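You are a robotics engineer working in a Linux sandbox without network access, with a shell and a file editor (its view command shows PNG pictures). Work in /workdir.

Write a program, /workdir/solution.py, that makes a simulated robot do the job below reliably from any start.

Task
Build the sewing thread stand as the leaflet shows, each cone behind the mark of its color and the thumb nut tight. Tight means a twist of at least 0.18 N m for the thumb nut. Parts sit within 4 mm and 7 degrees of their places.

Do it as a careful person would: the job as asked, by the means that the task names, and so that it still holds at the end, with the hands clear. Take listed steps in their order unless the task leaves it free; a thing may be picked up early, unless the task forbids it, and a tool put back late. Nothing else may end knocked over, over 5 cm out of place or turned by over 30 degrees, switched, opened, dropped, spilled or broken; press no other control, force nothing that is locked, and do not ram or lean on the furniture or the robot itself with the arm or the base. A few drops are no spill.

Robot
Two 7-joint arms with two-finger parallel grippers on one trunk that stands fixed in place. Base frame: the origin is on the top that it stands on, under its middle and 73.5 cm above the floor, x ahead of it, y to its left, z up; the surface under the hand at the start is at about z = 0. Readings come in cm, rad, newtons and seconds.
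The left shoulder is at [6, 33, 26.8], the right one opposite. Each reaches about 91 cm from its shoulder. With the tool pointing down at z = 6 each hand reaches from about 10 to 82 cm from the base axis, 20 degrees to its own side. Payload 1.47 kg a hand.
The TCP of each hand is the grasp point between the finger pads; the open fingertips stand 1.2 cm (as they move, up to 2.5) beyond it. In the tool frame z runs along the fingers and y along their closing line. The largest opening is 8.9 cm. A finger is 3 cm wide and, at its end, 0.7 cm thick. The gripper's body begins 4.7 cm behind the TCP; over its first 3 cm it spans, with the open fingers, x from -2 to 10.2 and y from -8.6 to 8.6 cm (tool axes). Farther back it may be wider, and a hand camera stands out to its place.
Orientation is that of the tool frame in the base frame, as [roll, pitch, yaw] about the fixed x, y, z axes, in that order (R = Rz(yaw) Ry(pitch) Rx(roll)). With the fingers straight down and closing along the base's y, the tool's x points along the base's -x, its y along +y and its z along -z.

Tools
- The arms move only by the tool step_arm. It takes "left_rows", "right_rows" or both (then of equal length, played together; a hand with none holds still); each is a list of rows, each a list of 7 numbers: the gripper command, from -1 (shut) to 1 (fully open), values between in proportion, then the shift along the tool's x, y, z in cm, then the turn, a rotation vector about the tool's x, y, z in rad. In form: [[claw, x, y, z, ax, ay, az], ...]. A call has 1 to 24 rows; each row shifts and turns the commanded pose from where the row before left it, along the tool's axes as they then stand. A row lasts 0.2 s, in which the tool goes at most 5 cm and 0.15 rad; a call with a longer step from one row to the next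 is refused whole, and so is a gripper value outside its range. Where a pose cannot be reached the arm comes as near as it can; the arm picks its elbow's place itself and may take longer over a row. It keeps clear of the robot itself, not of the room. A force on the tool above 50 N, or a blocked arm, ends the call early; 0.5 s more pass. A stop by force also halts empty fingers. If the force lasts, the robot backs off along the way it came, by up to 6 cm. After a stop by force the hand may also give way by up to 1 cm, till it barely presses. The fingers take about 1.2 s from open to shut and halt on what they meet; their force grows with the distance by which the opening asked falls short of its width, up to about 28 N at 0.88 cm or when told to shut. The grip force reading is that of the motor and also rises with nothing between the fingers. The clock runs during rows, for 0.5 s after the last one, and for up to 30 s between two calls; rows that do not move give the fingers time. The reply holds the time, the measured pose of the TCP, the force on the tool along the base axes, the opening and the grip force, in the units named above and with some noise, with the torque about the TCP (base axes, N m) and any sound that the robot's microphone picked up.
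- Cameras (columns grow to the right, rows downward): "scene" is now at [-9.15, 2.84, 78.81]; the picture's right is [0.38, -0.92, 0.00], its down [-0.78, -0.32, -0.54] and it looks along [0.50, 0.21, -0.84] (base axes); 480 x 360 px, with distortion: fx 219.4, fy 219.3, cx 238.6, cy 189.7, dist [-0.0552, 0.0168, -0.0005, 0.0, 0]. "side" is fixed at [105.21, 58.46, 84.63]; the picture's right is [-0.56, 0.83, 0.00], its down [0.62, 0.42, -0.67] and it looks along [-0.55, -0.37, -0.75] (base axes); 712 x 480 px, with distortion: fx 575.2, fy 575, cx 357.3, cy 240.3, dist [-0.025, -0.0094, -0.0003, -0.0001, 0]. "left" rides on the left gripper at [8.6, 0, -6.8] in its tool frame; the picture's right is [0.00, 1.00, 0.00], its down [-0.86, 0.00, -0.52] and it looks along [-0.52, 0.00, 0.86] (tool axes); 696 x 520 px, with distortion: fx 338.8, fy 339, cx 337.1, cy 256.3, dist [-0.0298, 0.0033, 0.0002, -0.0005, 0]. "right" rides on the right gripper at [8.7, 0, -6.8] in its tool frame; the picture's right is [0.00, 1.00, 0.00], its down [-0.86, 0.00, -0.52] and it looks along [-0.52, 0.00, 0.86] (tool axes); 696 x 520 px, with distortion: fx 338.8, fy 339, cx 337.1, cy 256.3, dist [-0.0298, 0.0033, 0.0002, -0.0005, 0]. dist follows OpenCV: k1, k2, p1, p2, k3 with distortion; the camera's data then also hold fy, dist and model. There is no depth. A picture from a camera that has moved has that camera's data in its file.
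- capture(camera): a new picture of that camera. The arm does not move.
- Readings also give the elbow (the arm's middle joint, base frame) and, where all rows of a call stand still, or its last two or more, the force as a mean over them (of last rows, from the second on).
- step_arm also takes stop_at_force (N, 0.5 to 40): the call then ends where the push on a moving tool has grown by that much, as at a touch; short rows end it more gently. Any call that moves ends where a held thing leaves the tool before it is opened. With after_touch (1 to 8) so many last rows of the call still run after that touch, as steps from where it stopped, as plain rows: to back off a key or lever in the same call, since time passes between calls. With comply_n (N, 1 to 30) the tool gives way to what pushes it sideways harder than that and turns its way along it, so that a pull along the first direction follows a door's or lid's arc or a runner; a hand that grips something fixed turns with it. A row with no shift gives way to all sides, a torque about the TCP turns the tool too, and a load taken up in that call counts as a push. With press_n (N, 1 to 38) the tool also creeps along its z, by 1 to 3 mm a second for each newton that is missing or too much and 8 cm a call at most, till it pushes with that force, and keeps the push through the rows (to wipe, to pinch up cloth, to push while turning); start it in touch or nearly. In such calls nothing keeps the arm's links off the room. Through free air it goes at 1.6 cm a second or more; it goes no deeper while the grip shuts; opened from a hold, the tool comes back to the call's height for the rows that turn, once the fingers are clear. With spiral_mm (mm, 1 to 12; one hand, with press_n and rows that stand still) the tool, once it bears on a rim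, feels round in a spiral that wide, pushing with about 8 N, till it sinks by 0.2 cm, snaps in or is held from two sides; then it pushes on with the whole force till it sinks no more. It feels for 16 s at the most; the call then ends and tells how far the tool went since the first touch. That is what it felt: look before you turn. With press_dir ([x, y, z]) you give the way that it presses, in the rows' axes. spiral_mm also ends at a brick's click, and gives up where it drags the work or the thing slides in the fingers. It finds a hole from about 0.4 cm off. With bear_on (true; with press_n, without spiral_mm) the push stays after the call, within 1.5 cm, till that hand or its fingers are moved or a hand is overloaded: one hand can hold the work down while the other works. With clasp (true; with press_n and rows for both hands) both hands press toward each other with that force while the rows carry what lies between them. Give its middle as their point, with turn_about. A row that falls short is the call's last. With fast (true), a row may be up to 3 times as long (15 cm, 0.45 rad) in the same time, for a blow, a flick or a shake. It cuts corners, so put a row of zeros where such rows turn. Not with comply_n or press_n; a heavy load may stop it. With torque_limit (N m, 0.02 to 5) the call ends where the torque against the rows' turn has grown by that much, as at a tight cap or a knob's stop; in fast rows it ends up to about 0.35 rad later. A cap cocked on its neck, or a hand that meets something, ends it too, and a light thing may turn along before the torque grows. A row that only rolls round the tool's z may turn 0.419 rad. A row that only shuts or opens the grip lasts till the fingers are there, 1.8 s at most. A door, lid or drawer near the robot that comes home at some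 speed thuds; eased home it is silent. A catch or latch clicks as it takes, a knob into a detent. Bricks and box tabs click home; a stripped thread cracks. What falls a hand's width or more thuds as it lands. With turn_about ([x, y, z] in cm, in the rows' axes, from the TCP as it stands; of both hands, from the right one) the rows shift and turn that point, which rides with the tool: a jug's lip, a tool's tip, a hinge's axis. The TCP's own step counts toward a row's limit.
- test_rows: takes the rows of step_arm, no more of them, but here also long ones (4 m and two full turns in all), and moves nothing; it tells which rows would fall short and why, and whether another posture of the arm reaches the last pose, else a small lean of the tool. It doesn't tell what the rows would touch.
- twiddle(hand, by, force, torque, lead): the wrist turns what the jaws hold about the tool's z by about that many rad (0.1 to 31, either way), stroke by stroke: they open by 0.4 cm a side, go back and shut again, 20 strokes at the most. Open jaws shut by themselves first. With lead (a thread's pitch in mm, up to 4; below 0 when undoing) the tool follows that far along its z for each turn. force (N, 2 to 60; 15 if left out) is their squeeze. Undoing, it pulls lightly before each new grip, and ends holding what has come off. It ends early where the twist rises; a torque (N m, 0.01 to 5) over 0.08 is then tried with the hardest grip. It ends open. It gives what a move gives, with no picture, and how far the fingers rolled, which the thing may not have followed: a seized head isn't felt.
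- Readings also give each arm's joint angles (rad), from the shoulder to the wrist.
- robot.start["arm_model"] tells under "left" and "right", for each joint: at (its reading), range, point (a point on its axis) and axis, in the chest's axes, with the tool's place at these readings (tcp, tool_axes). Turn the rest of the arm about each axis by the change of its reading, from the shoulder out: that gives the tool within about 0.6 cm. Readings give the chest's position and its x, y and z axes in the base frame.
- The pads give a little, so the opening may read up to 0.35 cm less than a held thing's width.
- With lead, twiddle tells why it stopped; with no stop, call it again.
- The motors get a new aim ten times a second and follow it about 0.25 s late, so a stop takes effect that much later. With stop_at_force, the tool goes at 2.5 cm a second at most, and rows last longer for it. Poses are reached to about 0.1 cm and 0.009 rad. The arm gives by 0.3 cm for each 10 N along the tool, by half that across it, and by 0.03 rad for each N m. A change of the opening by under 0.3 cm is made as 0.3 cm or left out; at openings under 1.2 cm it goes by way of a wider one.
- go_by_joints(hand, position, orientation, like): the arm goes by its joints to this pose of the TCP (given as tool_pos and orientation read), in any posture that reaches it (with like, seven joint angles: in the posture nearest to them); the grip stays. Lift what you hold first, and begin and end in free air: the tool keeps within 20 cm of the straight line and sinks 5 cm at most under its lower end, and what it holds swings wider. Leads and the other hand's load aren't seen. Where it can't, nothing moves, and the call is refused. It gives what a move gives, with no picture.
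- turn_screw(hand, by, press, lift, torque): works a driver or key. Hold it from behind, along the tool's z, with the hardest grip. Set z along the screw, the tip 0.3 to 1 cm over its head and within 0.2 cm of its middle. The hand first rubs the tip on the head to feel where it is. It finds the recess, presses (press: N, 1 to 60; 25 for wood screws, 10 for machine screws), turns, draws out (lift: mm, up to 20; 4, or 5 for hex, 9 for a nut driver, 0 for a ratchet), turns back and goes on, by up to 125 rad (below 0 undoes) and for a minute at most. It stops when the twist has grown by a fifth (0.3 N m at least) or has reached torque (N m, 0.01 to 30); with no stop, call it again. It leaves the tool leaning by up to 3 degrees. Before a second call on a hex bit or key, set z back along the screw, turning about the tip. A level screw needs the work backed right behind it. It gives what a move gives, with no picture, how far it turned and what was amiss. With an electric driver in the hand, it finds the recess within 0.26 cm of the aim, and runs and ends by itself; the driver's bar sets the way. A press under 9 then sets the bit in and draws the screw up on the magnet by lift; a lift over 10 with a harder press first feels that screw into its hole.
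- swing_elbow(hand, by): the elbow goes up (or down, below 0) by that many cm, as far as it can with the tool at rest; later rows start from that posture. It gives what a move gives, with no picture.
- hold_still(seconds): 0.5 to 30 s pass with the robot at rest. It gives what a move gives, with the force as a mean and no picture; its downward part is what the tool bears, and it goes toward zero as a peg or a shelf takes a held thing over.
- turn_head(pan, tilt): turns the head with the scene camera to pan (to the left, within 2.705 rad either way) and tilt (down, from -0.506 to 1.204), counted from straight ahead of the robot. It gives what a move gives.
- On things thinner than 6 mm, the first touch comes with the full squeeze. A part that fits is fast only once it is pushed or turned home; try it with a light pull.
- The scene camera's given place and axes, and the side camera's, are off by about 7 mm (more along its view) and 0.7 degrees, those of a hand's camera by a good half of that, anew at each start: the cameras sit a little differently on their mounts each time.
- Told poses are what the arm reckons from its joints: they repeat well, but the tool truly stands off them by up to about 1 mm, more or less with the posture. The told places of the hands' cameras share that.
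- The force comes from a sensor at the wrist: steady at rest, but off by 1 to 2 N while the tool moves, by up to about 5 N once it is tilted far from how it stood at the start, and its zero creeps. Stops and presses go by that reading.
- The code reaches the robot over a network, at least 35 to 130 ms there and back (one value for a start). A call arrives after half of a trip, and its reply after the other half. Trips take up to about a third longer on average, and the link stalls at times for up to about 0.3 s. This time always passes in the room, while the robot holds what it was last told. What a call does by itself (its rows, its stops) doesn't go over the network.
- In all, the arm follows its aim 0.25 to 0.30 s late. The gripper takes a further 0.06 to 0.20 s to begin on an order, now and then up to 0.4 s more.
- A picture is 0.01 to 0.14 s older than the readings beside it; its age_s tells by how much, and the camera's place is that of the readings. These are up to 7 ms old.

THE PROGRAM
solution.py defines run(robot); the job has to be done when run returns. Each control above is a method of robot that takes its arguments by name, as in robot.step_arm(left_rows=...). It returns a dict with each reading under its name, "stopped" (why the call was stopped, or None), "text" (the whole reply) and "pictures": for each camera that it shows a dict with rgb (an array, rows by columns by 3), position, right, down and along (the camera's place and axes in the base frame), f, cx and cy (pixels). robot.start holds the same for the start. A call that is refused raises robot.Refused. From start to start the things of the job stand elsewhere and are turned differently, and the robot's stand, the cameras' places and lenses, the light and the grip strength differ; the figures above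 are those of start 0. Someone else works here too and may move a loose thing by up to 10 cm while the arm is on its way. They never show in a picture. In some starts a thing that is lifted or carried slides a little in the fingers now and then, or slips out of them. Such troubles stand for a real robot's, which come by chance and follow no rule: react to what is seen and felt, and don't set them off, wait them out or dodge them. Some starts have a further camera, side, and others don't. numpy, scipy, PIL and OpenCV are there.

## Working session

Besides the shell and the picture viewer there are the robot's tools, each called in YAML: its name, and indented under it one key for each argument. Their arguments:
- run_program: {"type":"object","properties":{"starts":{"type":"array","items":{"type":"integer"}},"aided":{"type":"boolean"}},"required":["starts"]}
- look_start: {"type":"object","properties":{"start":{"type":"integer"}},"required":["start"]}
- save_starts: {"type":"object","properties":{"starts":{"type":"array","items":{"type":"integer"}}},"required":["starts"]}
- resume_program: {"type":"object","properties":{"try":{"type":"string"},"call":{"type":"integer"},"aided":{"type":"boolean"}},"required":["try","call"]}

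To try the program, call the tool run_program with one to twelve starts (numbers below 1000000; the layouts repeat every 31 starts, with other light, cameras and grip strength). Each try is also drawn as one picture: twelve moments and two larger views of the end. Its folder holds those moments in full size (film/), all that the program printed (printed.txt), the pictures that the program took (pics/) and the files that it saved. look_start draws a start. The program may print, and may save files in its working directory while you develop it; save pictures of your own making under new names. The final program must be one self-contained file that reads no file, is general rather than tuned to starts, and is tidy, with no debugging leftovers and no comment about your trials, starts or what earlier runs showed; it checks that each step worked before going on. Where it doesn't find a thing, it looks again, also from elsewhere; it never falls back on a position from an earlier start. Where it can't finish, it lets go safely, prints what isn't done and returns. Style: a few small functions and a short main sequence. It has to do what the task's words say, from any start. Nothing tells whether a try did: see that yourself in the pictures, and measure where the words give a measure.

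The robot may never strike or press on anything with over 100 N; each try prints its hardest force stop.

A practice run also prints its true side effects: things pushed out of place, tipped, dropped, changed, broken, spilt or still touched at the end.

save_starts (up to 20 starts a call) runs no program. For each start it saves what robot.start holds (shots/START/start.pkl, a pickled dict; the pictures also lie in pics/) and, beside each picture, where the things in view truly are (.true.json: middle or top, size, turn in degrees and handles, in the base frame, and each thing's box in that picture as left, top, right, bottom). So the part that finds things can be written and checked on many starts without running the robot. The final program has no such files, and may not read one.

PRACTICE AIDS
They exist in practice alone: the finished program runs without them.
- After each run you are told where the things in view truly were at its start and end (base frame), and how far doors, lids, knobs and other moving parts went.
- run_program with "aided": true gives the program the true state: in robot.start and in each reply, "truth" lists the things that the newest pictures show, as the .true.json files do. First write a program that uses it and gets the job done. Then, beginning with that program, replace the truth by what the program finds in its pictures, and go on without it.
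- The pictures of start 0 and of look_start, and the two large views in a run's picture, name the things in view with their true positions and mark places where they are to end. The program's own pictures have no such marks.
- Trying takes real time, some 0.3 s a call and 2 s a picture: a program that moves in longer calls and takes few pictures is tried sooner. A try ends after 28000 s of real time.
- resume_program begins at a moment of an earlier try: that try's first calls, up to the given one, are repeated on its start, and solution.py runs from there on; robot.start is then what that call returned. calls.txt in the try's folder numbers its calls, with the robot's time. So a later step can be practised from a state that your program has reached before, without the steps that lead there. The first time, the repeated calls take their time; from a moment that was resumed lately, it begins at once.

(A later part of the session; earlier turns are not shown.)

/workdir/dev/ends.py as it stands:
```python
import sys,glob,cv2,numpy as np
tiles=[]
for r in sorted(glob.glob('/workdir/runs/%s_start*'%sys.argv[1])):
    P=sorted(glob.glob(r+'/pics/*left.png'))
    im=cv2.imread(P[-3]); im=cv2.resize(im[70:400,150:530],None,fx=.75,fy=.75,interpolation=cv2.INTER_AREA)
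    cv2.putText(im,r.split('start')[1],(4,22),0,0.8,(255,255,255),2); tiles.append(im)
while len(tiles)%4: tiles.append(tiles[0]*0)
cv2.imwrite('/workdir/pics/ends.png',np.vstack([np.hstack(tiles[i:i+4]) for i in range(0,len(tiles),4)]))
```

run_program:
  starts: [146,147,148,149,150,151,152,153,154,155]

```text
start 146: the program ran to its end; ended at 2477 s after 1189 calls; force stops 0; side effects: none; picture: runs/026_start146/film.png
truly, at the start (base frame, cm): thread stand foot middle [50.0, 10.6, 2.7], turned -180.0 degrees; mast middle [67.0, 8.5, 8.7], turned -180.0 degrees; spindle middle [34.0, 19.0, 4.9], turned -180.0 degrees; cone holder middle [65.2, 33.4, 1.6], turned 159.0 degrees; red mini cone middle [19.9, 7.1, 4.5], turned 45.0 degrees; spindle middle [29.5, 19.0, 4.9], turned -180.0 degrees; cone holder middle [46.9, 25.2, 2.5], turned 160.0 degrees; yellow mini cone middle [74.0, 8.5, 4.5], turned -180.0 degrees; spindle middle [25.0, 19.0, 4.9], turned -180.0 degrees; cone holder middle [34.0, 33.0, 1.6], turned 65.0 degrees; blue mini cone middle [32.2, 8.5, 4.5], turned -180.0 degrees; guide arm middle [74.5, 23.5, 2.5], turned -180.0 degrees; thumb nut middle [16.1, 21.4, 1.7], turned -32.0 degrees; thread stand leaflet middle [47.7, -9.8, 13.3], turned 177.0 degrees; thread stand parts board middle [50.0, 16.0, 1.6], turned -180.0 degrees
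truly, at the end (base frame, cm): thread stand foot middle [50.0, 10.5, 2.7], turned 180.0 degrees; mast middle [50.0, 6.7, 10.1], turned -1.0 degrees; spindle middle [50.0, 12.7, 6.3], turned -161.0 degrees; cone holder middle [58.6, 12.6, 5.3], turned -47.0 degrees; red mini cone middle [58.6, 12.6, 7.8], turned 58.0 degrees; spindle middle [41.6, 12.7, 6.3], turned -150.0 degrees; cone holder middle [50.0, 12.7, 5.3], turned -174.0 degrees; yellow mini cone middle [49.9, 12.7, 7.8], turned 160.0 degrees; spindle middle [58.6, 12.6, 6.3], turned -145.0 degrees; cone holder middle [41.6, 12.7, 5.3], turned -146.0 degrees; blue mini cone middle [41.6, 12.7, 7.8], turned 165.0 degrees; guide arm middle [50.1, 6.7, 16.2], turned 178.0 degrees; thumb nut middle [50.0, 6.7, 17.4], turned -49.0 degrees; thread stand leaflet middle [47.7, -9.8, 13.3], turned 177.0 degrees; thread stand parts board middle [50.0, 16.0, 1.6], turned -180.0 degrees
Setback: the holder is not where it was.
Setback: the nut did not go in.
Setback: the nut slipped out.
Setback: the guide could not be taken as it lay, so room was made.
Setback: the mast could not be taken as it lay, so room was made.
Setback: the fingers did not close on the mast.
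Setback: the guide could not be taken as it lay, so room was made.
Setback: the nut could not be taken as it lay, so room was made.
Setback: the nut could not be taken as it lay, so room was made.
Setback: the nut slipped out.
Setback: the nut could not be taken as it lay, so room was made.
The thread stand is built and its thumb nut is tight.

start 147: the program ran to its end; ended at 982 s after 453 calls; force stops 0; side effects: none; picture: runs/026_start147/film.png
truly, at the start (base frame, cm): thread stand foot middle [52.1, 12.6, 2.7], turned -176.0 degrees; mast middle [69.2, 11.7, 8.7], turned -176.0 degrees; spindle middle [35.5, 19.9, 4.9], turned -176.0 degrees; cone holder middle [58.3, 28.9, 2.5], turned 59.0 degrees; red mini cone middle [27.8, 7.5, 4.5], turned -132.0 degrees; spindle middle [31.0, 19.6, 4.9], turned -176.0 degrees; cone holder middle [46.0, 29.3, 2.5], turned 32.0 degrees; yellow mini cone middle [82.3, 10.7, 4.5], turned -150.0 degrees; spindle middle [26.5, 19.3, 4.9], turned -176.0 degrees; cone holder middle [16.8, 15.8, 2.5], turned 149.0 degrees; blue mini cone middle [34.5, 9.3, 4.5], turned -176.0 degrees; guide arm middle [75.6, 27.2, 2.5], turned -176.0 degrees; thumb nut middle [19.4, 21.8, 1.7], turned -176.0 degrees; thread stand leaflet middle [50.4, -11.2, 13.3], turned 177.0 degrees; thread stand parts board middle [51.7, 18.0, 1.6], turned -176.0 degrees
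truly, at the end (base frame, cm): thread stand foot middle [52.1, 12.6, 2.7], turned -176.0 degrees; mast middle [52.3, 8.7, 10.1], turned -178.0 degrees; spindle middle [52.0, 14.7, 6.3], turned -158.0 degrees; cone holder middle [51.9, 14.6, 5.3], turned 18.0 degrees; red mini cone middle [60.5, 15.4, 7.8], turned 49.0 degrees; spindle middle [43.5, 14.1, 6.3], turned -156.0 degrees; cone holder middle [43.5, 14.1, 5.3], turned 171.0 degrees; yellow mini cone middle [51.9, 14.6, 7.8], turned 94.0 degrees; spindle middle [60.4, 15.3, 6.3], turned -128.0 degrees; cone holder middle [60.5, 15.3, 5.3], turned -132.0 degrees; blue mini cone middle [43.5, 14.0, 7.8], turned 173.0 degrees; guide arm middle [52.4, 8.7, 16.2], turned -179.0 degrees; thumb nut middle [52.3, 8.7, 17.4], turned -90.0 degrees; thread stand leaflet middle [50.4, -11.2, 13.3], turned 177.0 degrees; thread stand parts board middle [51.7, 18.0, 1.6], turned -176.0 degrees
Setback: the cone is not where it was.
The thread stand is built and its thumb nut is tight.

start 148: the program ran to its end; ended at 961 s after 439 calls; force stops 0; side effects: none; picture: runs/026_start148/film.png
truly, at the start (base frame, cm): thread stand foot middle [50.5, 12.5, 2.7], turned -178.0 degrees; mast middle [67.6, 11.2, 8.7], turned -178.0 degrees; spindle middle [34.1, 20.3, 4.9], turned -178.0 degrees; cone holder middle [87.1, 10.7, 2.5], turned -97.0 degrees; red mini cone middle [22.4, 9.1, 4.5], turned -153.0 degrees; spindle middle [29.6, 20.1, 4.9], turned -178.0 degrees; cone holder middle [50.7, 29.7, 2.5], turned -63.0 degrees; yellow mini cone middle [74.6, 11.5, 4.5], turned -178.0 degrees; spindle middle [25.2, 19.9, 4.9], turned -178.0 degrees; cone holder middle [40.8, 30.1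, 2.3], turned 42.0 degrees; blue mini cone middle [32.0, 9.9, 4.5], turned -43.0 degrees; guide arm middle [74.4, 26.5, 2.5], turned -178.0 degrees; thumb nut middle [18.0, 22.6, 1.7], turned -178.0 degrees; thread stand leaflet middle [52.0, -11.5, 13.3], turned -177.0 degrees; thread stand parts board middle [50.3, 18.0, 1.6], turned -178.0 degrees
truly, at the end (base frame, cm): thread stand foot middle [50.5, 12.5, 2.7], turned -178.0 degrees; mast middle [50.7, 8.6, 10.1], turned -178.0 degrees; spindle middle [50.4, 14.7, 6.3], turned -160.0 degrees; cone holder middle [58.9, 15.0, 5.3], turned -109.0 degrees; red mini cone middle [59.0, 15.0, 7.8], turned -90.0 degrees; spindle middle [41.9, 14.3, 6.3], turned -145.0 degrees; cone holder middle [50.5, 14.7, 5.3], turned -107.0 degrees; yellow mini cone middle [50.5, 14.8, 7.8], turned 125.0 degrees; spindle middle [58.9, 15.0, 6.3], turned -130.0 degrees; cone holder middle [41.9, 14.2, 5.3], turned -43.0 degrees; blue mini cone middle [41.9, 14.2, 7.8], turned -55.0 degrees; guide arm middle [50.7, 8.6, 16.2], turned -180.0 degrees; thumb nut middle [50.7, 8.6, 17.4], turned -88.0 degrees; thread stand leaflet middle [52.0, -11.5, 13.3], turned -177.0 degrees; thread stand parts board middle [50.3, 18.0, 1.6], turned -178.0 degrees
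Setback: the holder is not where it was.
The thread stand is built and its thumb nut is tight.

start 149: the program ran to its end; ended at 994 s after 440 calls; force stops 0; side effects: none; picture: runs/026_start149/film.png
truly, at the start (base frame, cm): thread stand foot middle [50.0, 10.5, 2.7], turned 180.0 degrees; mast middle [67.0, 8.5, 8.7], turned 180.0 degrees; spindle middle [34.0, 19.0, 4.9], turned 180.0 degrees; cone holder middle [57.0, 21.8, 2.5], turned -7.0 degrees; red mini cone middle [19.6, 7.5, 4.5], turned 96.0 degrees; spindle middle [29.5, 19.0, 4.9], turned 180.0 degrees; cone holder middle [82.2, 29.6, 2.1], turned -24.0 degrees; yellow mini cone middle [74.0, 9.4, 4.5], turned -117.0 degrees; spindle middle [25.0, 19.0, 4.9], turned 180.0 degrees; cone holder middle [51.4, 32.0, 1.6], turned -53.0 degrees; blue mini cone middle [32.2, 8.5, 4.5], turned 180.0 degrees; guide arm middle [74.5, 23.5, 2.5], turned 180.0 degrees; thumb nut middle [18.0, 22.0, 1.7], turned 180.0 degrees; thread stand leaflet middle [47.0, -11.3, 13.3], turned 176.0 degrees; thread stand parts board middle [50.0, 16.0, 1.6], turned 180.0 degrees
truly, at the end (base frame, cm): thread stand foot middle [50.0, 10.5, 2.7], turned 180.0 degrees; mast middle [50.0, 6.7, 10.1], turned 179.0 degrees; spindle middle [50.0, 12.7, 6.3], turned -166.0 degrees; cone holder middle [50.1, 12.7, 5.3], turned -53.0 degrees; red mini cone middle [58.5, 12.7, 7.8], turned 156.0 degrees; spindle middle [41.5, 12.7, 6.3], turned -152.0 degrees; cone holder middle [58.6, 12.7, 5.3], turned -160.0 degrees; yellow mini cone middle [50.2, 12.8, 7.8], turned -176.0 degrees; spindle middle [58.5, 12.7, 6.3], turned -15.0 degrees; cone holder middle [41.6, 12.7, 5.3], turned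 83.0 degrees; blue mini cone middle [41.6, 12.6, 7.8], turned 154.0 degrees; guide arm middle [49.9, 6.7, 16.2], turned 177.0 degrees; thumb nut middle [50.0, 6.7, 17.4], turned 82.0 degrees; thread stand leaflet middle [47.0, -11.3, 13.3], turned 176.0 degrees; thread stand parts board middle [50.0, 16.0, 1.6], turned 180.0 degrees
Setback: the cone slipped out.
The thread stand is built and its thumb nut is tight.

start 150: the program ran to its end; ended at 1012 s after 463 calls; force stops 0; side effects: none; picture: runs/026_start150/film.png
truly, at the start (base frame, cm): thread stand foot middle [51.7, 9.3, 2.7], turned 180.0 degrees; mast middle [68.7, 7.1, 8.7], turned 180.0 degrees; spindle middle [35.8, 17.8, 4.9], turned 180.0 degrees; cone holder middle [59.1, 23.9, 2.5], turned 71.0 degrees; red mini cone middle [26.2, 7.4, 4.5], turned 180.0 degrees; spindle middle [31.3, 17.9, 4.9], turned 180.0 degrees; cone holder middle [40.4, 33.1, 1.6], turned -82.0 degrees; yellow mini cone middle [80.7, 6.2, 4.5], turned 65.0 degrees; spindle middle [26.8, 17.9, 4.9], turned 180.0 degrees; cone holder middle [18.3, 2.3, 2.3], turned 9.0 degrees; blue mini cone middle [33.9, 7.3, 4.5], turned 180.0 degrees; guide arm middle [76.3, 22.1, 2.5], turned 180.0 degrees; thumb nut middle [21.1, 13.8, 1.7], turned -85.0 degrees; thread stand leaflet middle [48.6, -11.3, 13.3], turned 180.0 degrees; thread stand parts board middle [51.7, 14.7, 1.6], turned 180.0 degrees
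truly, at the end (base frame, cm): thread stand foot middle [51.7, 9.3, 2.7], turned 180.0 degrees; mast middle [51.7, 5.5, 10.1], turned 180.0 degrees; spindle middle [51.7, 11.5, 6.3], turned -165.0 degrees; cone holder middle [51.7, 11.4, 5.3], turned 26.0 degrees; red mini cone middle [60.2, 11.4, 7.8], turned 14.0 degrees; spindle middle [43.2, 11.5, 6.3], turned 176.0 degrees; cone holder middle [43.3, 11.6, 5.3], turned 83.0 degrees; yellow mini cone middle [51.7, 11.4, 7.8], turned -41.0 degrees; spindle middle [60.2, 11.4, 6.3], turned -120.0 degrees; cone holder middle [60.2, 11.4, 5.3], turned 38.0 degrees; blue mini cone middle [43.3, 11.6, 7.8], turned 158.0 degrees; guide arm middle [51.6, 5.5, 16.2], turned 178.0 degrees; thumb nut middle [51.7, 5.5, 17.4], turned 93.0 degrees; thread stand leaflet middle [48.6, -11.3, 13.3], turned 180.0 degrees; thread stand parts board middle [51.7, 14.7, 1.6], turned 180.0 degrees
Setback: the holder is not where it was.
The thread stand is built and its thumb nut is tight.

start 151: the program ran to its end; ended at 919 s after 399 calls; force stops 0; side effects: none; picture: runs/026_start151/film.png
truly, at the start (base frame, cm): thread stand foot middle [49.7, 11.9, 2.7], turned -180.0 degrees; mast middle [66.7, 9.9, 8.7], turned -180.0 degrees; spindle middle [33.6, 20.2, 4.9], turned -180.0 degrees; cone holder middle [89.1, 16.4, 2.1], turned -92.0 degrees; red mini cone middle [23.6, 10.9, 4.5], turned 114.0 degrees; spindle middle [29.1, 20.2, 4.9], turned -180.0 degrees; cone holder middle [51.8, 25.8, 2.5], turned -75.0 degrees; yellow mini cone middle [83.9, 9.6, 4.5], turned -8.0 degrees; spindle middle [24.6, 20.1, 4.9], turned -180.0 degrees; cone holder middle [33.9, 27.1, 2.5], turned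 -172.0 degrees; blue mini cone middle [31.9, 9.7, 4.5], turned -180.0 degrees; guide arm middle [74.1, 25.0, 2.5], turned -180.0 degrees; thumb nut middle [19.5, 19.1, 1.7], turned 58.0 degrees; thread stand leaflet middle [50.3, -9.7, 13.3], turned 170.0 degrees; thread stand parts board middle [49.7, 17.3, 1.6], turned -180.0 degrees
truly, at the end (base frame, cm): thread stand foot middle [49.7, 11.8, 2.7], turned -180.0 degrees; mast middle [49.7, 8.0, 10.1], turned 179.0 degrees; spindle middle [49.7, 14.0, 6.3], turned -166.0 degrees; cone holder middle [58.2, 14.0, 5.3], turned -151.0 degrees; red mini cone middle [58.2, 14.0, 7.8], turned -51.0 degrees; spindle middle [41.2, 14.0, 6.3], turned -146.0 degrees; cone holder middle [49.8, 14.0, 5.3], turned -122.0 degrees; yellow mini cone middle [49.8, 14.0, 7.8], turned -97.0 degrees; spindle middle [58.2, 14.0, 6.3], turned -14.0 degrees; cone holder middle [41.3, 14.0, 5.3], turned -7.0 degrees; blue mini cone middle [41.3, 14.0, 7.8], turned 16.0 degrees; guide arm middle [49.8, 8.0, 16.2], turned 178.0 degrees; thumb nut middle [49.7, 8.0, 17.4], turned 141.0 degrees; thread stand leaflet middle [50.3, -9.7, 13.3], turned 170.0 degrees; thread stand parts board middle [49.7, 17.3, 1.6], turned -180.0 degrees
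The thread stand is built and its thumb nut is tight.

start 152: the program ran to its end; ended at 1010 s after 452 calls; force stops 0; side effects: none; picture: runs/026_start152/film.png
truly, at the start (base frame, cm): thread stand foot middle [50.1, 23.0, 2.7], turned 44.0 degrees; mast middle [66.9, 8.2, 8.7], turned 178.0 degrees; spindle middle [34.2, 19.7, 4.9], turned 178.0 degrees; cone holder middle [85.9, 7.1, 2.5], turned -76.0 degrees; red mini cone middle [24.4, 9.5, 4.5], turned 178.0 degrees; spindle middle [29.7, 19.8, 4.9], turned 178.0 degrees; cone holder middle [43.6, 5.6, 2.5], turned 94.0 degrees; yellow mini cone middle [78.7, 7.5, 4.5], turned -19.0 degrees; spindle middle [25.2, 19.9, 4.9], turned 178.0 degrees; cone holder middle [8.6, 12.8, 1.6], turned -55.0 degrees; blue mini cone middle [32.1, 9.2, 4.5], turned 178.0 degrees; guide arm middle [74.9, 23.0, 2.5], turned 178.0 degrees; thumb nut middle [18.4, 14.7, 1.7], turned -164.0 degrees; thread stand leaflet middle [47.1, -11.5, 13.3], turned -178.0 degrees; thread stand parts board middle [50.1, 16.2, 1.6], turned 178.0 degrees
truly, at the end (base frame, cm): thread stand foot middle [50.1, 23.0, 2.7], turned 44.0 degrees; mast middle [47.5, 25.8, 10.0], turned -137.0 degrees; spindle middle [51.6, 21.5, 6.3], turned -168.0 degrees; cone holder middle [57.7, 27.5, 5.3], turned -152.0 degrees; red mini cone middle [45.6, 15.5, 7.8], turned 43.0 degrees; spindle middle [57.7, 27.4, 6.3], turned -3.0 degrees; cone holder middle [51.7, 21.4, 5.3], turned 123.0 degrees; yellow mini cone middle [51.6, 21.4, 7.8], turned -125.0 degrees; spindle middle [45.6, 15.6, 6.3], turned 148.0 degrees; cone holder middle [45.6, 15.6, 5.3], turned -161.0 degrees; blue mini cone middle [57.6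, 27.5, 7.8], turned 28.0 degrees; guide arm middle [47.5, 25.8, 16.2], turned -139.0 degrees; thumb nut middle [47.5, 25.8, 17.4], turned -158.0 degrees; thread stand parts board middle [50.1, 16.2, 1.6], turned 178.0 degrees; thread stand leaflet middle [47.1, -11.5, 13.3], turned -178.0 degrees
Setback: the holder could not be taken as it lay, so room was made.
The thread stand is built and its thumb nut is tight.

start 153: the program ran to its end; ended at 956 s after 454 calls; force stops 0; side effects: none; picture: runs/026_start153/film.png
truly, at the start (base frame, cm): thread stand foot middle [50.9, 20.3, 2.6], turned -76.0 degrees; mast middle [67.0, 8.5, 8.7], turned -180.0 degrees; spindle middle [34.0, 19.0, 4.9], turned -180.0 degrees; cone holder middle [67.9, 18.0, 2.5], turned -65.0 degrees; red mini cone middle [24.5, 8.5, 4.5], turned -180.0 degrees; spindle middle [29.5, 19.0, 4.9], turned -180.0 degrees; cone holder middle [74.3, 31.4, 1.6], turned 146.0 degrees; yellow mini cone middle [84.9, 8.0, 4.5], turned 20.0 degrees; spindle middle [25.0, 19.0, 4.9], turned -180.0 degrees; cone holder middle [24.0, 33.6, 1.6], turned -82.0 degrees; blue mini cone middle [32.2, 8.5, 4.5], turned -180.0 degrees; guide arm middle [74.5, 23.5, 2.5], turned -180.0 degrees; thumb nut middle [18.0, 22.0, 1.7], turned -180.0 degrees; thread stand leaflet middle [48.8, -9.2, 13.3], turned 179.0 degrees; thread stand parts board middle [50.0, 16.0, 1.6], turned -180.0 degrees
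truly, at the end (base frame, cm): thread stand foot middle [51.0, 20.3, 2.6], turned -76.0 degrees; mast middle [54.7, 21.3, 9.9], turned 103.0 degrees; spindle middle [48.9, 19.8, 6.2], turned 0.0 degrees; cone holder middle [48.9, 19.9, 5.2], turned 77.0 degrees; red mini cone middle [46.9, 28.2, 7.5], turned -106.0 degrees; spindle middle [51.0, 11.6, 6.3], turned 135.0 degrees; cone holder middle [51.0, 11.5, 5.3], turned -109.0 degrees; yellow mini cone middle [49.0, 19.9, 7.6], turned 99.0 degrees; spindle middle [46.8, 28.1, 6.1], turned -134.0 degrees; cone holder middle [46.9, 28.1, 5.1], turned -51.0 degrees; blue mini cone middle [51.0, 11.6, 7.8], turned -180.0 degrees; guide arm middle [54.7, 21.4, 16.1], turned 103.0 degrees; thumb nut middle [54.7, 21.4, 17.3], turned -88.0 degrees; thread stand parts board middle [50.0, 16.0, 1.6], turned 180.0 degrees; thread stand leaflet middle [48.8, -9.2, 13.3], turned 179.0 degrees
The thread stand is built and its thumb nut is tight.

start 154: the program ran to its end; ended at 882 s after 389 calls; force stops 0; side effects: none; picture: runs/026_start154/film.png
truly, at the start (base frame, cm): thread stand foot middle [50.0, 10.5, 2.7], turned 180.0 degrees; mast middle [67.0, 8.5, 8.7], turned 180.0 degrees; spindle middle [34.0, 19.0, 4.9], turned 180.0 degrees; cone holder middle [83.0, 10.6, 2.5], turned -46.0 degrees; red mini cone middle [24.5, 8.5, 4.5], turned -180.0 degrees; spindle middle [29.5, 19.0, 4.9], turned 180.0 degrees; cone holder middle [75.1, 32.5, 1.6], turned 103.0 degrees; yellow mini cone middle [74.0, 8.5, 4.5], turned -180.0 degrees; spindle middle [25.0, 19.0, 4.9], turned 180.0 degrees; cone holder middle [38.4, 31.2, 1.6], turned 89.0 degrees; blue mini cone middle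 [32.2, 8.5, 4.5], turned -180.0 degrees; guide arm middle [74.5, 23.5, 2.5], turned 180.0 degrees; thumb nut middle [16.3, 22.5, 1.7], turned 27.0 degrees; thread stand leaflet middle [50.2, -9.7, 13.3], turned 175.0 degrees; thread stand parts board middle [50.0, 16.0, 1.6], turned -180.0 degrees
truly, at the end (base frame, cm): thread stand foot middle [50.0, 10.6, 2.7], turned 180.0 degrees; mast middle [50.0, 6.7, 10.1], turned 180.0 degrees; spindle middle [50.0, 12.7, 6.3], turned -165.0 degrees; cone holder middle [58.5, 12.7, 5.3], turned -136.0 degrees; red mini cone middle [58.5, 12.7, 7.8], turned 15.0 degrees; spindle middle [41.6, 12.7, 6.3], turned -151.0 degrees; cone holder middle [41.6, 12.7, 5.3], turned -151.0 degrees; yellow mini cone middle [50.1, 12.7, 7.8], turned 105.0 degrees; spindle middle [58.5, 12.7, 6.3], turned -120.0 degrees; cone holder middle [50.1, 12.7, 5.3], turned 60.0 degrees; blue mini cone middle [41.6, 12.7, 7.8], turned 15.0 degrees; guide arm middle [50.1, 6.7, 16.2], turned 179.0 degrees; thumb nut middle [50.0, 6.7, 17.4], turned 68.0 degrees; thread stand leaflet middle [50.2, -9.7, 13.3], turned 175.0 degrees; thread stand parts board middle [50.0, 16.0, 1.6], turned 180.0 degrees
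The thread stand is built and its thumb nut is tight.

start 155: the program ran to its end; ended at 921 s after 409 calls; force stops 0; side effects: none; picture: runs/026_start155/film.png
truly, at the start (base frame, cm): thread stand foot middle [50.0, 10.6, 2.7], turned -180.0 degrees; mast middle [67.0, 8.5, 8.7], turned -180.0 degrees; spindle middle [34.0, 19.0, 4.9], turned -180.0 degrees; cone holder middle [85.4, 6.7, 2.5], turned 123.0 degrees; red mini cone middle [22.9, 7.1, 4.5], turned 104.0 degrees; spindle middle [29.5, 19.0, 4.9], turned -180.0 degrees; cone holder middle [52.4, 32.2, 1.6], turned 78.0 degrees; yellow mini cone middle [74.0, 8.5, 4.5], turned -180.0 degrees; spindle middle [25.0, 19.0, 4.9], turned -180.0 degrees; cone holder middle [12.7, 23.9, 2.5], turned -177.0 degrees; blue mini cone middle [32.2, 8.5, 4.5], turned -180.0 degrees; guide arm middle [74.5, 23.5, 2.5], turned -180.0 degrees; thumb nut middle [18.0, 22.0, 1.7], turned -180.0 degrees; thread stand leaflet middle [53.1, -11.6, 13.3], turned -168.0 degrees; thread stand parts board middle [50.0, 16.0, 1.6], turned -180.0 degrees
truly, at the end (base frame, cm): thread stand foot middle [50.0, 10.6, 2.7], turned -180.0 degrees; mast middle [50.0, 6.7, 10.1], turned 179.0 degrees; spindle middle [50.0, 12.7, 6.3], turned -167.0 degrees; cone holder middle [58.6, 12.7, 5.3], turned 63.0 degrees; red mini cone middle [58.6, 12.7, 7.8], turned 164.0 degrees; spindle middle [41.5, 12.7, 6.3], turned -150.0 degrees; cone holder middle [50.1, 12.6, 5.3], turned 30.0 degrees; yellow mini cone middle [50.1, 12.6, 7.8], turned 120.0 degrees; spindle middle [58.5, 12.7, 6.3], turned -120.0 degrees; cone holder middle [41.5, 12.7, 5.3], turned 168.0 degrees; blue mini cone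 middle [41.5, 12.7, 7.8], turned 165.0 degrees; guide arm middle [50.0, 6.7, 16.2], turned 177.0 degrees; thumb nut middle [50.0, 6.7, 17.4], turned -97.0 degrees; thread stand leaflet middle [53.1, -11.6, 13.3], turned -168.0 degrees; thread stand parts board middle [50.0, 16.0, 1.6], turned -180.0 degrees
The thread stand is built and its thumb nut is tight.
```

View /workdir/runs/026_start146/film.png

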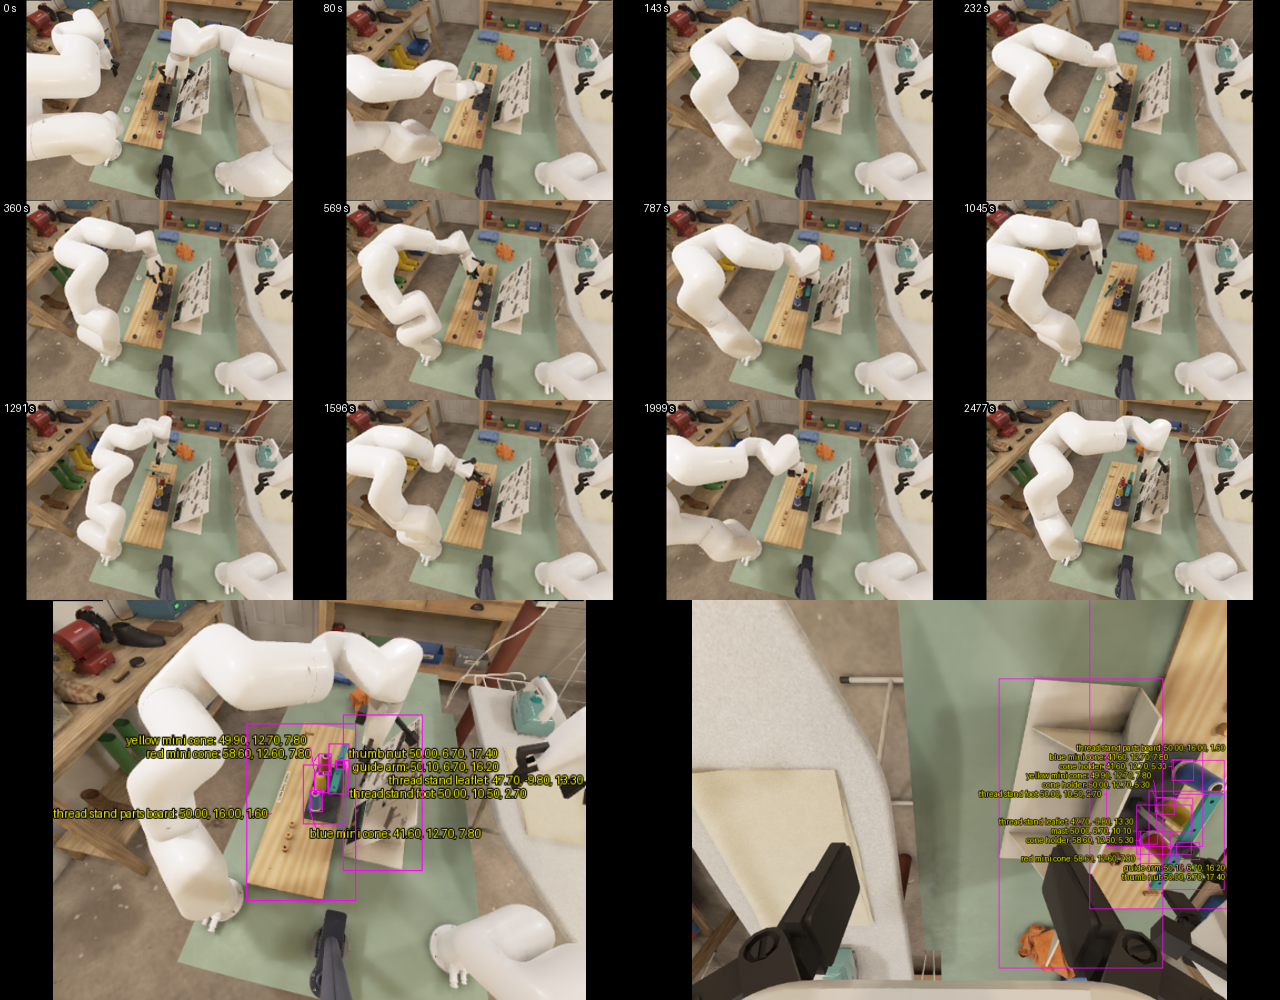

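```bash
cd /workdir && python dev/ends.py 026; ls runs/026_start146/pics/*.png | wc -l; ls runs/026_start146/film; grep -n -v "step_arm" runs/026_start146/calls.txt | awk '{printf "%s %s %s | ", $1, $2, $4}' | cut -c1-9000; echo; ls runs/026_start146/pics | head -8; cat mont.py
```

```text
247
00_0s.png
01_80s.png
02_143s.png
03_232s.png
04_360s.png
05_569s.png
06_787s.png
07_1045s.png
08_1291s.png
09_1596s.png
10_1999s.png
11_2477s.png
4:4 8.2 go_by_joints | 5:5 9.3 hold_still | 6:6 9.4 capture | 7:7 12.0 go_by_joints | 8:8 13.1 hold_still | 9:9 13.2 capture | 10:10 15.3 go_by_joints | 11:11 16.4 hold_still | 12:12 16.5 capture | 13:13 20.5 go_by_joints | 14:14 21.6 hold_still | 15:15 21.7 capture | 16:16 24.7 go_by_joints | 17:17 25.8 hold_still | 18:18 25.9 capture | 19:19 27.7 go_by_joints | 20:20 28.8 hold_still | 21:21 29.0 capture | 22:22 31.9 go_by_joints | 23:23 33.0 hold_still | 24:24 33.2 capture | 25:25 35.3 go_by_joints | 26:26 36.4 hold_still | 27:27 36.5 capture | 28:28 40.1 go_by_joints | 29:29 41.2 hold_still | 30:30 41.3 capture | 31:31 73.7 go_by_joints | 32:32 74.8 go_by_joints | 33:33 75.9 hold_still | 34:34 76.0 capture | 35:35 77.5 go_by_joints | 36:36 80.1 go_by_joints | 37:37 81.9 go_by_joints | 38:38 83.0 hold_still | 39:39 83.1 capture | 40:40 85.4 go_by_joints | 41:41 89.5 go_by_joints | 42:42 90.5 go_by_joints | 43:43 91.7 hold_still | 44:44 91.8 capture | 45:45 93.3 go_by_joints | 46:46 95.9 go_by_joints | 47:47 96.9 go_by_joints | 48:48 98.0 hold_still | 49:49 98.1 capture | 50:50 99.5 go_by_joints | 51:51 102.5 go_by_joints | 52:52 103.6 go_by_joints | 53:53 104.7 hold_still | 54:54 104.8 capture | 55:55 106.6 go_by_joints | 56:56 112.1 go_by_joints | 57:57 113.3 go_by_joints | 58:58 114.4 hold_still | 59:59 114.5 capture | 61:61 125.1 go_by_joints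 | 62:62 128.4 go_by_joints | 63:63 129.6 hold_still | 64:64 129.7 capture | 66:66 135.6 hold_still | 67:67 135.7 capture | 71:71 144.3 hold_still | 72:72 144.4 capture | 81:81 163.3 hold_still | 82:82 163.4 capture | 84:84 170.4 go_by_joints | 85:85 171.4 go_by_joints | 86:86 172.5 hold_still | 87:87 172.6 capture | 89:89 178.6 hold_still | 90:90 178.7 capture | 95:95 188.1 hold_still | 96:96 188.3 capture | 106:106 206.6 hold_still | 107:107 206.7 capture | 109:109 211.8 go_by_joints | 110:110 213.3 go_by_joints | 111:111 214.3 go_by_joints | 112:112 215.5 hold_still | 113:113 215.6 capture | 115:115 221.6 hold_still | 116:116 221.7 capture | 121:121 232.1 hold_still | 122:122 232.2 capture | 127:127 240.7 hold_still | 128:128 240.8 capture | 132:132 246.2 hold_still | 133:133 246.3 capture | 138:138 252.7 hold_still | 139:139 252.8 capture | 145:145 265.5 hold_still | 146:146 265.6 capture | 148:148 270.4 go_by_joints | 149:149 271.9 go_by_joints | 150:150 272.9 go_by_joints | 151:151 274.0 hold_still | 152:152 274.1 capture | 154:154 280.0 hold_still | 155:155 280.2 capture | 161:161 293.9 hold_still | 162:162 294.1 capture | 172:172 312.6 hold_still | 173:173 312.9 capture | 175:175 316.7 go_by_joints | 176:176 318.9 go_by_joints | 177:177 320.8 go_by_joints | 178:178 321.9 hold_still | 179:179 322.1 capture | 181:181 328.0 hold_still | 182:182 328.1 capture | 187:187 336.9 hold_still | 188:188 337.0 capture | 199:199 360.9 hold_still | 200:200 361.0 capture | 202:202 365.6 go_by_joints | 203:203 368.1 go_by_joints | 204:204 370.1 go_by_joints | 205:205 371.2 hold_still | 206:206 371.3 capture | 208:208 377.2 hold_still | 209:209 377.4 capture | 216:216 396.8 swing_elbow | 217:217 397.9 hold_still | 218:218 398.0 capture | 229:229 421.2 hold_still | 230:230 421.3 capture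 | 232:232 426.3 go_by_joints | 233:233 430.6 go_by_joints | 234:234 431.7 go_by_joints | 235:235 432.8 hold_still | 236:236 432.9 capture | 238:238 438.8 hold_still | 239:239 438.9 capture | 241:241 442.4 go_by_joints | 242:242 447.5 go_by_joints | 243:243 448.6 hold_still | 244:244 448.8 capture | 245:245 450.8 go_by_joints | 246:246 451.9 hold_still | 247:247 452.0 capture | 248:248 454.1 go_by_joints | 249:249 455.2 hold_still | 250:250 455.4 capture | 251:251 459.6 go_by_joints | 252:252 460.7 hold_still | 253:253 460.8 capture | 254:254 463.1 go_by_joints | 255:255 464.2 hold_still | 256:256 464.3 capture | 257:257 466.3 go_by_joints | 258:258 467.4 hold_still | 259:259 467.5 capture | 260:260 470.7 go_by_joints | 261:261 471.8 hold_still | 262:262 471.9 capture | 263:263 474.2 go_by_joints | 264:264 475.3 hold_still | 265:265 475.4 capture | 266:266 478.3 go_by_joints | 267:267 479.4 hold_still | 268:268 479.5 capture | 269:269 512.1 go_by_joints | 270:270 513.1 go_by_joints | 271:271 514.2 hold_still | 272:272 514.3 capture | 273:273 515.9 go_by_joints | 274:274 520.5 go_by_joints | 275:275 522.0 go_by_joints | 276:276 523.1 hold_still | 277:277 523.2 capture | 278:278 525.0 go_by_joints | 279:279 527.8 go_by_joints | 280:280 528.8 go_by_joints | 281:281 529.9 hold_still | 282:282 530.0 capture | 284:284 540.0 go_by_joints | 285:285 544.2 go_by_joints | 286:286 545.3 go_by_joints | 287:287 546.4 hold_still | 288:288 546.6 capture | 290:290 552.5 hold_still | 291:291 552.6 capture | 297:297 568.7 hold_still | 298:298 568.8 capture | 309:309 592.4 hold_still | 310:310 592.5 capture | 312:312 596.6 go_by_joints | 313:313 598.5 go_by_joints | 314:314 599.5 go_by_joints | 315:315 600.6 hold_still | 316:316 600.8 capture | 318:318 606.7 hold_still | 319:319 606.8 capture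 | 325:325 621.5 hold_still | 326:326 621.6 capture | 333:333 641.3 hold_still | 334:334 641.5 capture | 336:336 646.8 go_by_joints | 337:337 652.5 go_by_joints | 338:338 653.6 go_by_joints | 339:339 654.7 hold_still | 340:340 654.8 capture | 342:342 660.8 hold_still | 343:343 660.9 capture | 348:348 670.4 hold_still | 349:349 670.5 capture | 357:357 691.0 hold_still | 358:358 691.2 capture | 360:360 696.1 go_by_joints | 361:361 701.4 go_by_joints | 362:362 702.5 go_by_joints | 363:363 703.6 hold_still | 364:364 703.7 capture | 366:366 709.6 hold_still | 367:367 709.7 capture | 373:373 725.4 hold_still | 374:374 725.5 capture | 384:384 748.0 hold_still | 385:385 748.1 capture | 387:387 751.0 go_by_joints | 388:388 754.2 go_by_joints | 389:389 755.3 go_by_joints | 390:390 756.4 hold_still | 391:391 756.6 capture | 393:393 762.7 hold_still | 394:394 762.8 capture | 400:400 775.6 hold_still | 401:401 775.7 capture | 409:409 788.7 hold_still | 410:410 788.9 capture | 417:417 801.0 hold_still | 418:418 801.1 capture | 420:420 815.2 go_by_joints | 421:421 816.5 go_by_joints | 422:422 817.6 hold_still | 423:423 817.7 capture | 425:425 823.6 hold_still | 426:426 823.7 capture | 432:432 837.1 hold_still | 433:433 837.2 capture | 440:440 848.5 hold_still | 441:441 848.7 capture | 445:445 854.6 hold_still | 446:446 854.7 capture | 452:452 862.2 hold_still | 453:453 862.4 capture | 459:459 870.0 hold_still | 460:460 870.1 capture | 466:466 877.5 hold_still | 467:467 877.7 capture | 471:471 883.4 hold_still | 472:472 883.5 capture | 476:476 889.2 hold_still | 477:477 889.4 capture | 483:483 897.4 hold_still | 484:484 897.5 capture | 489:489 903.6 hold_still | 490:490 903.8 capture | 496:496 911.0 hold_still | 497:497 911.1 capture | 501:501 916.3 hold_still | 502:502 916.5 capture |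 506:506 922.1 hold_still | 507:507 922.3 capture | 511:511 927.2 hold_still | 512:512 927.4 capture | 518:518 934.0 hold_still | 519:519 934.1 capture | 525:525 941.0 hold_still | 526:526 941.1 capture | 530:530 946.8 hold_still | 531:531 946.9 capture | 535:535 952.6 hold_still | 536:536 952.7 capture | 540:540 958.5 hold_still | 541:541 958.6 capture | 547:547 966.0 hold_still | 548:548 966.2 capture | 552:552 975.3 go_by_joints | 553:553 980.7 go_by_joints | 554:554 981.8 hold_still | 555:555 981.9 capture | 556:556 983.8 go_by_joints | 557:557 984.9 hold_still | 558:558 985.0 capture | 559:559 987.1 go_by_joints | 560:560 988.2 hold_still | 561:561 988.3 capture | 562:562 992.4 go_by_joints | 563:563 993.5 hold_still | 564:564 993.7 capture | 565:565 996.0 go_by_joints | 566:566 997.3 hold_still | 567:567 997.4 capture | 568:568 999.4 go_by_joints | 569:569 1000.5 hold_still | 570:570 1000.6 capture | 571:571 1003.7 go_by_joints | 572:572 1004.8 hold_still | 573:573 1004.9 capture | 574:574 1007.2 go_by_joints | 575:575 1008.3 hold_still | 576:576 1008.4 capture | 577:577 1011.2 go_by_joints | 578:578 1012.4 hold_still | 579:579 1012.5 capture | 580:580 1044.6 go_by_joints | 581:581 1045.5 go_by_joints | 582:582 1046.7 hold_still | 583:583 1046.8 capture | 584:584 1048.0 go_by_joints | 585:585 1051.1 go_by_joints | 586:586 1052.3 go_by_joints | 587:587 1053.4 hold_still | 588:588 1053.5 capture | 589:589 1055.0 go_by_joints | 590:590 1057.4 go_by_joints | 591:591 1058.3 go_by_joints | 592:592 1059.4 hold_still | 593:593 1059.5 capture | 594:594 1090.5 go_by_joints | 595:595 1094.7 go_by_joints | 596:596 1095.6 go_by_joints | 597:597 1096.7 hold_still | 598:598 1096.8 capture | 599:599 1098.2 go_by_joints | 600:600 1102.4 go_by_joints | 601:601 1103.4 go_by_joints |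 602:602 1104.5 hold_still | 603:603 1104.7 capture | 604:604 1105.9 go_by_joints | 605:605 1108.4 go_by_joints | 606:606 1109.4 go_by_joints | 607:607 1110.5 hold_still | 608:608 1110.6 capture | 610:610 1122.6 go_by_joints | 611:611 1123.7 go_by_joints | 612:612 1124.8 go_by_joints | 613:613 1125.9 hold_still | 614:614 1126.0 capture | 616:616 1132.2 hold_still | 617:617 1132.3 capture | 627:627 1156.9 go_by_joints |

000_left.json
000_left.png
000_right.json
000_right.png
000_scene.json
000_scene.png
000_side.json
000_side.png
import sys,cv2,numpy as np,pickle
# mont.py out cols scale [-r] files...
def load(f):
    if f.endswith('.pkl'): return pickle.load(open(f,'rb'))['rgb'][:,:,::-1].copy()
    return cv2.imread(f)
def mont(ims,cols,sc=1.0):
    ims=[cv2.resize(i,None,fx=sc,fy=sc,interpolation=cv2.INTER_CUBIC if sc>1 else cv2.INTER_AREA) if sc!=1 else i for i in ims]
    H=max(i.shape[0] for i in ims);W=max(i.shape[1] for i in ims)
    rows=(len(ims)+cols-1)//cols
    o=np.zeros((rows*H,cols*W,3),np.uint8)
    for k,i in enumerate(ims): o[k//cols*H:k//cols*H+i.shape[0],k%cols*W:k%cols*W+i.shape[1]]=i
    return o
if __name__=='__main__':
    a=sys.argv[1:]; rot='-r' in a
    if rot:a.remove('-r')
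    ims=[load(f) for f in a[3:]]
    if rot: ims=[i[::-1,::-1].copy() for i in ims]
    cv2.imwrite(a[0],mont(ims,int(a[1]),float(a[2])))
```

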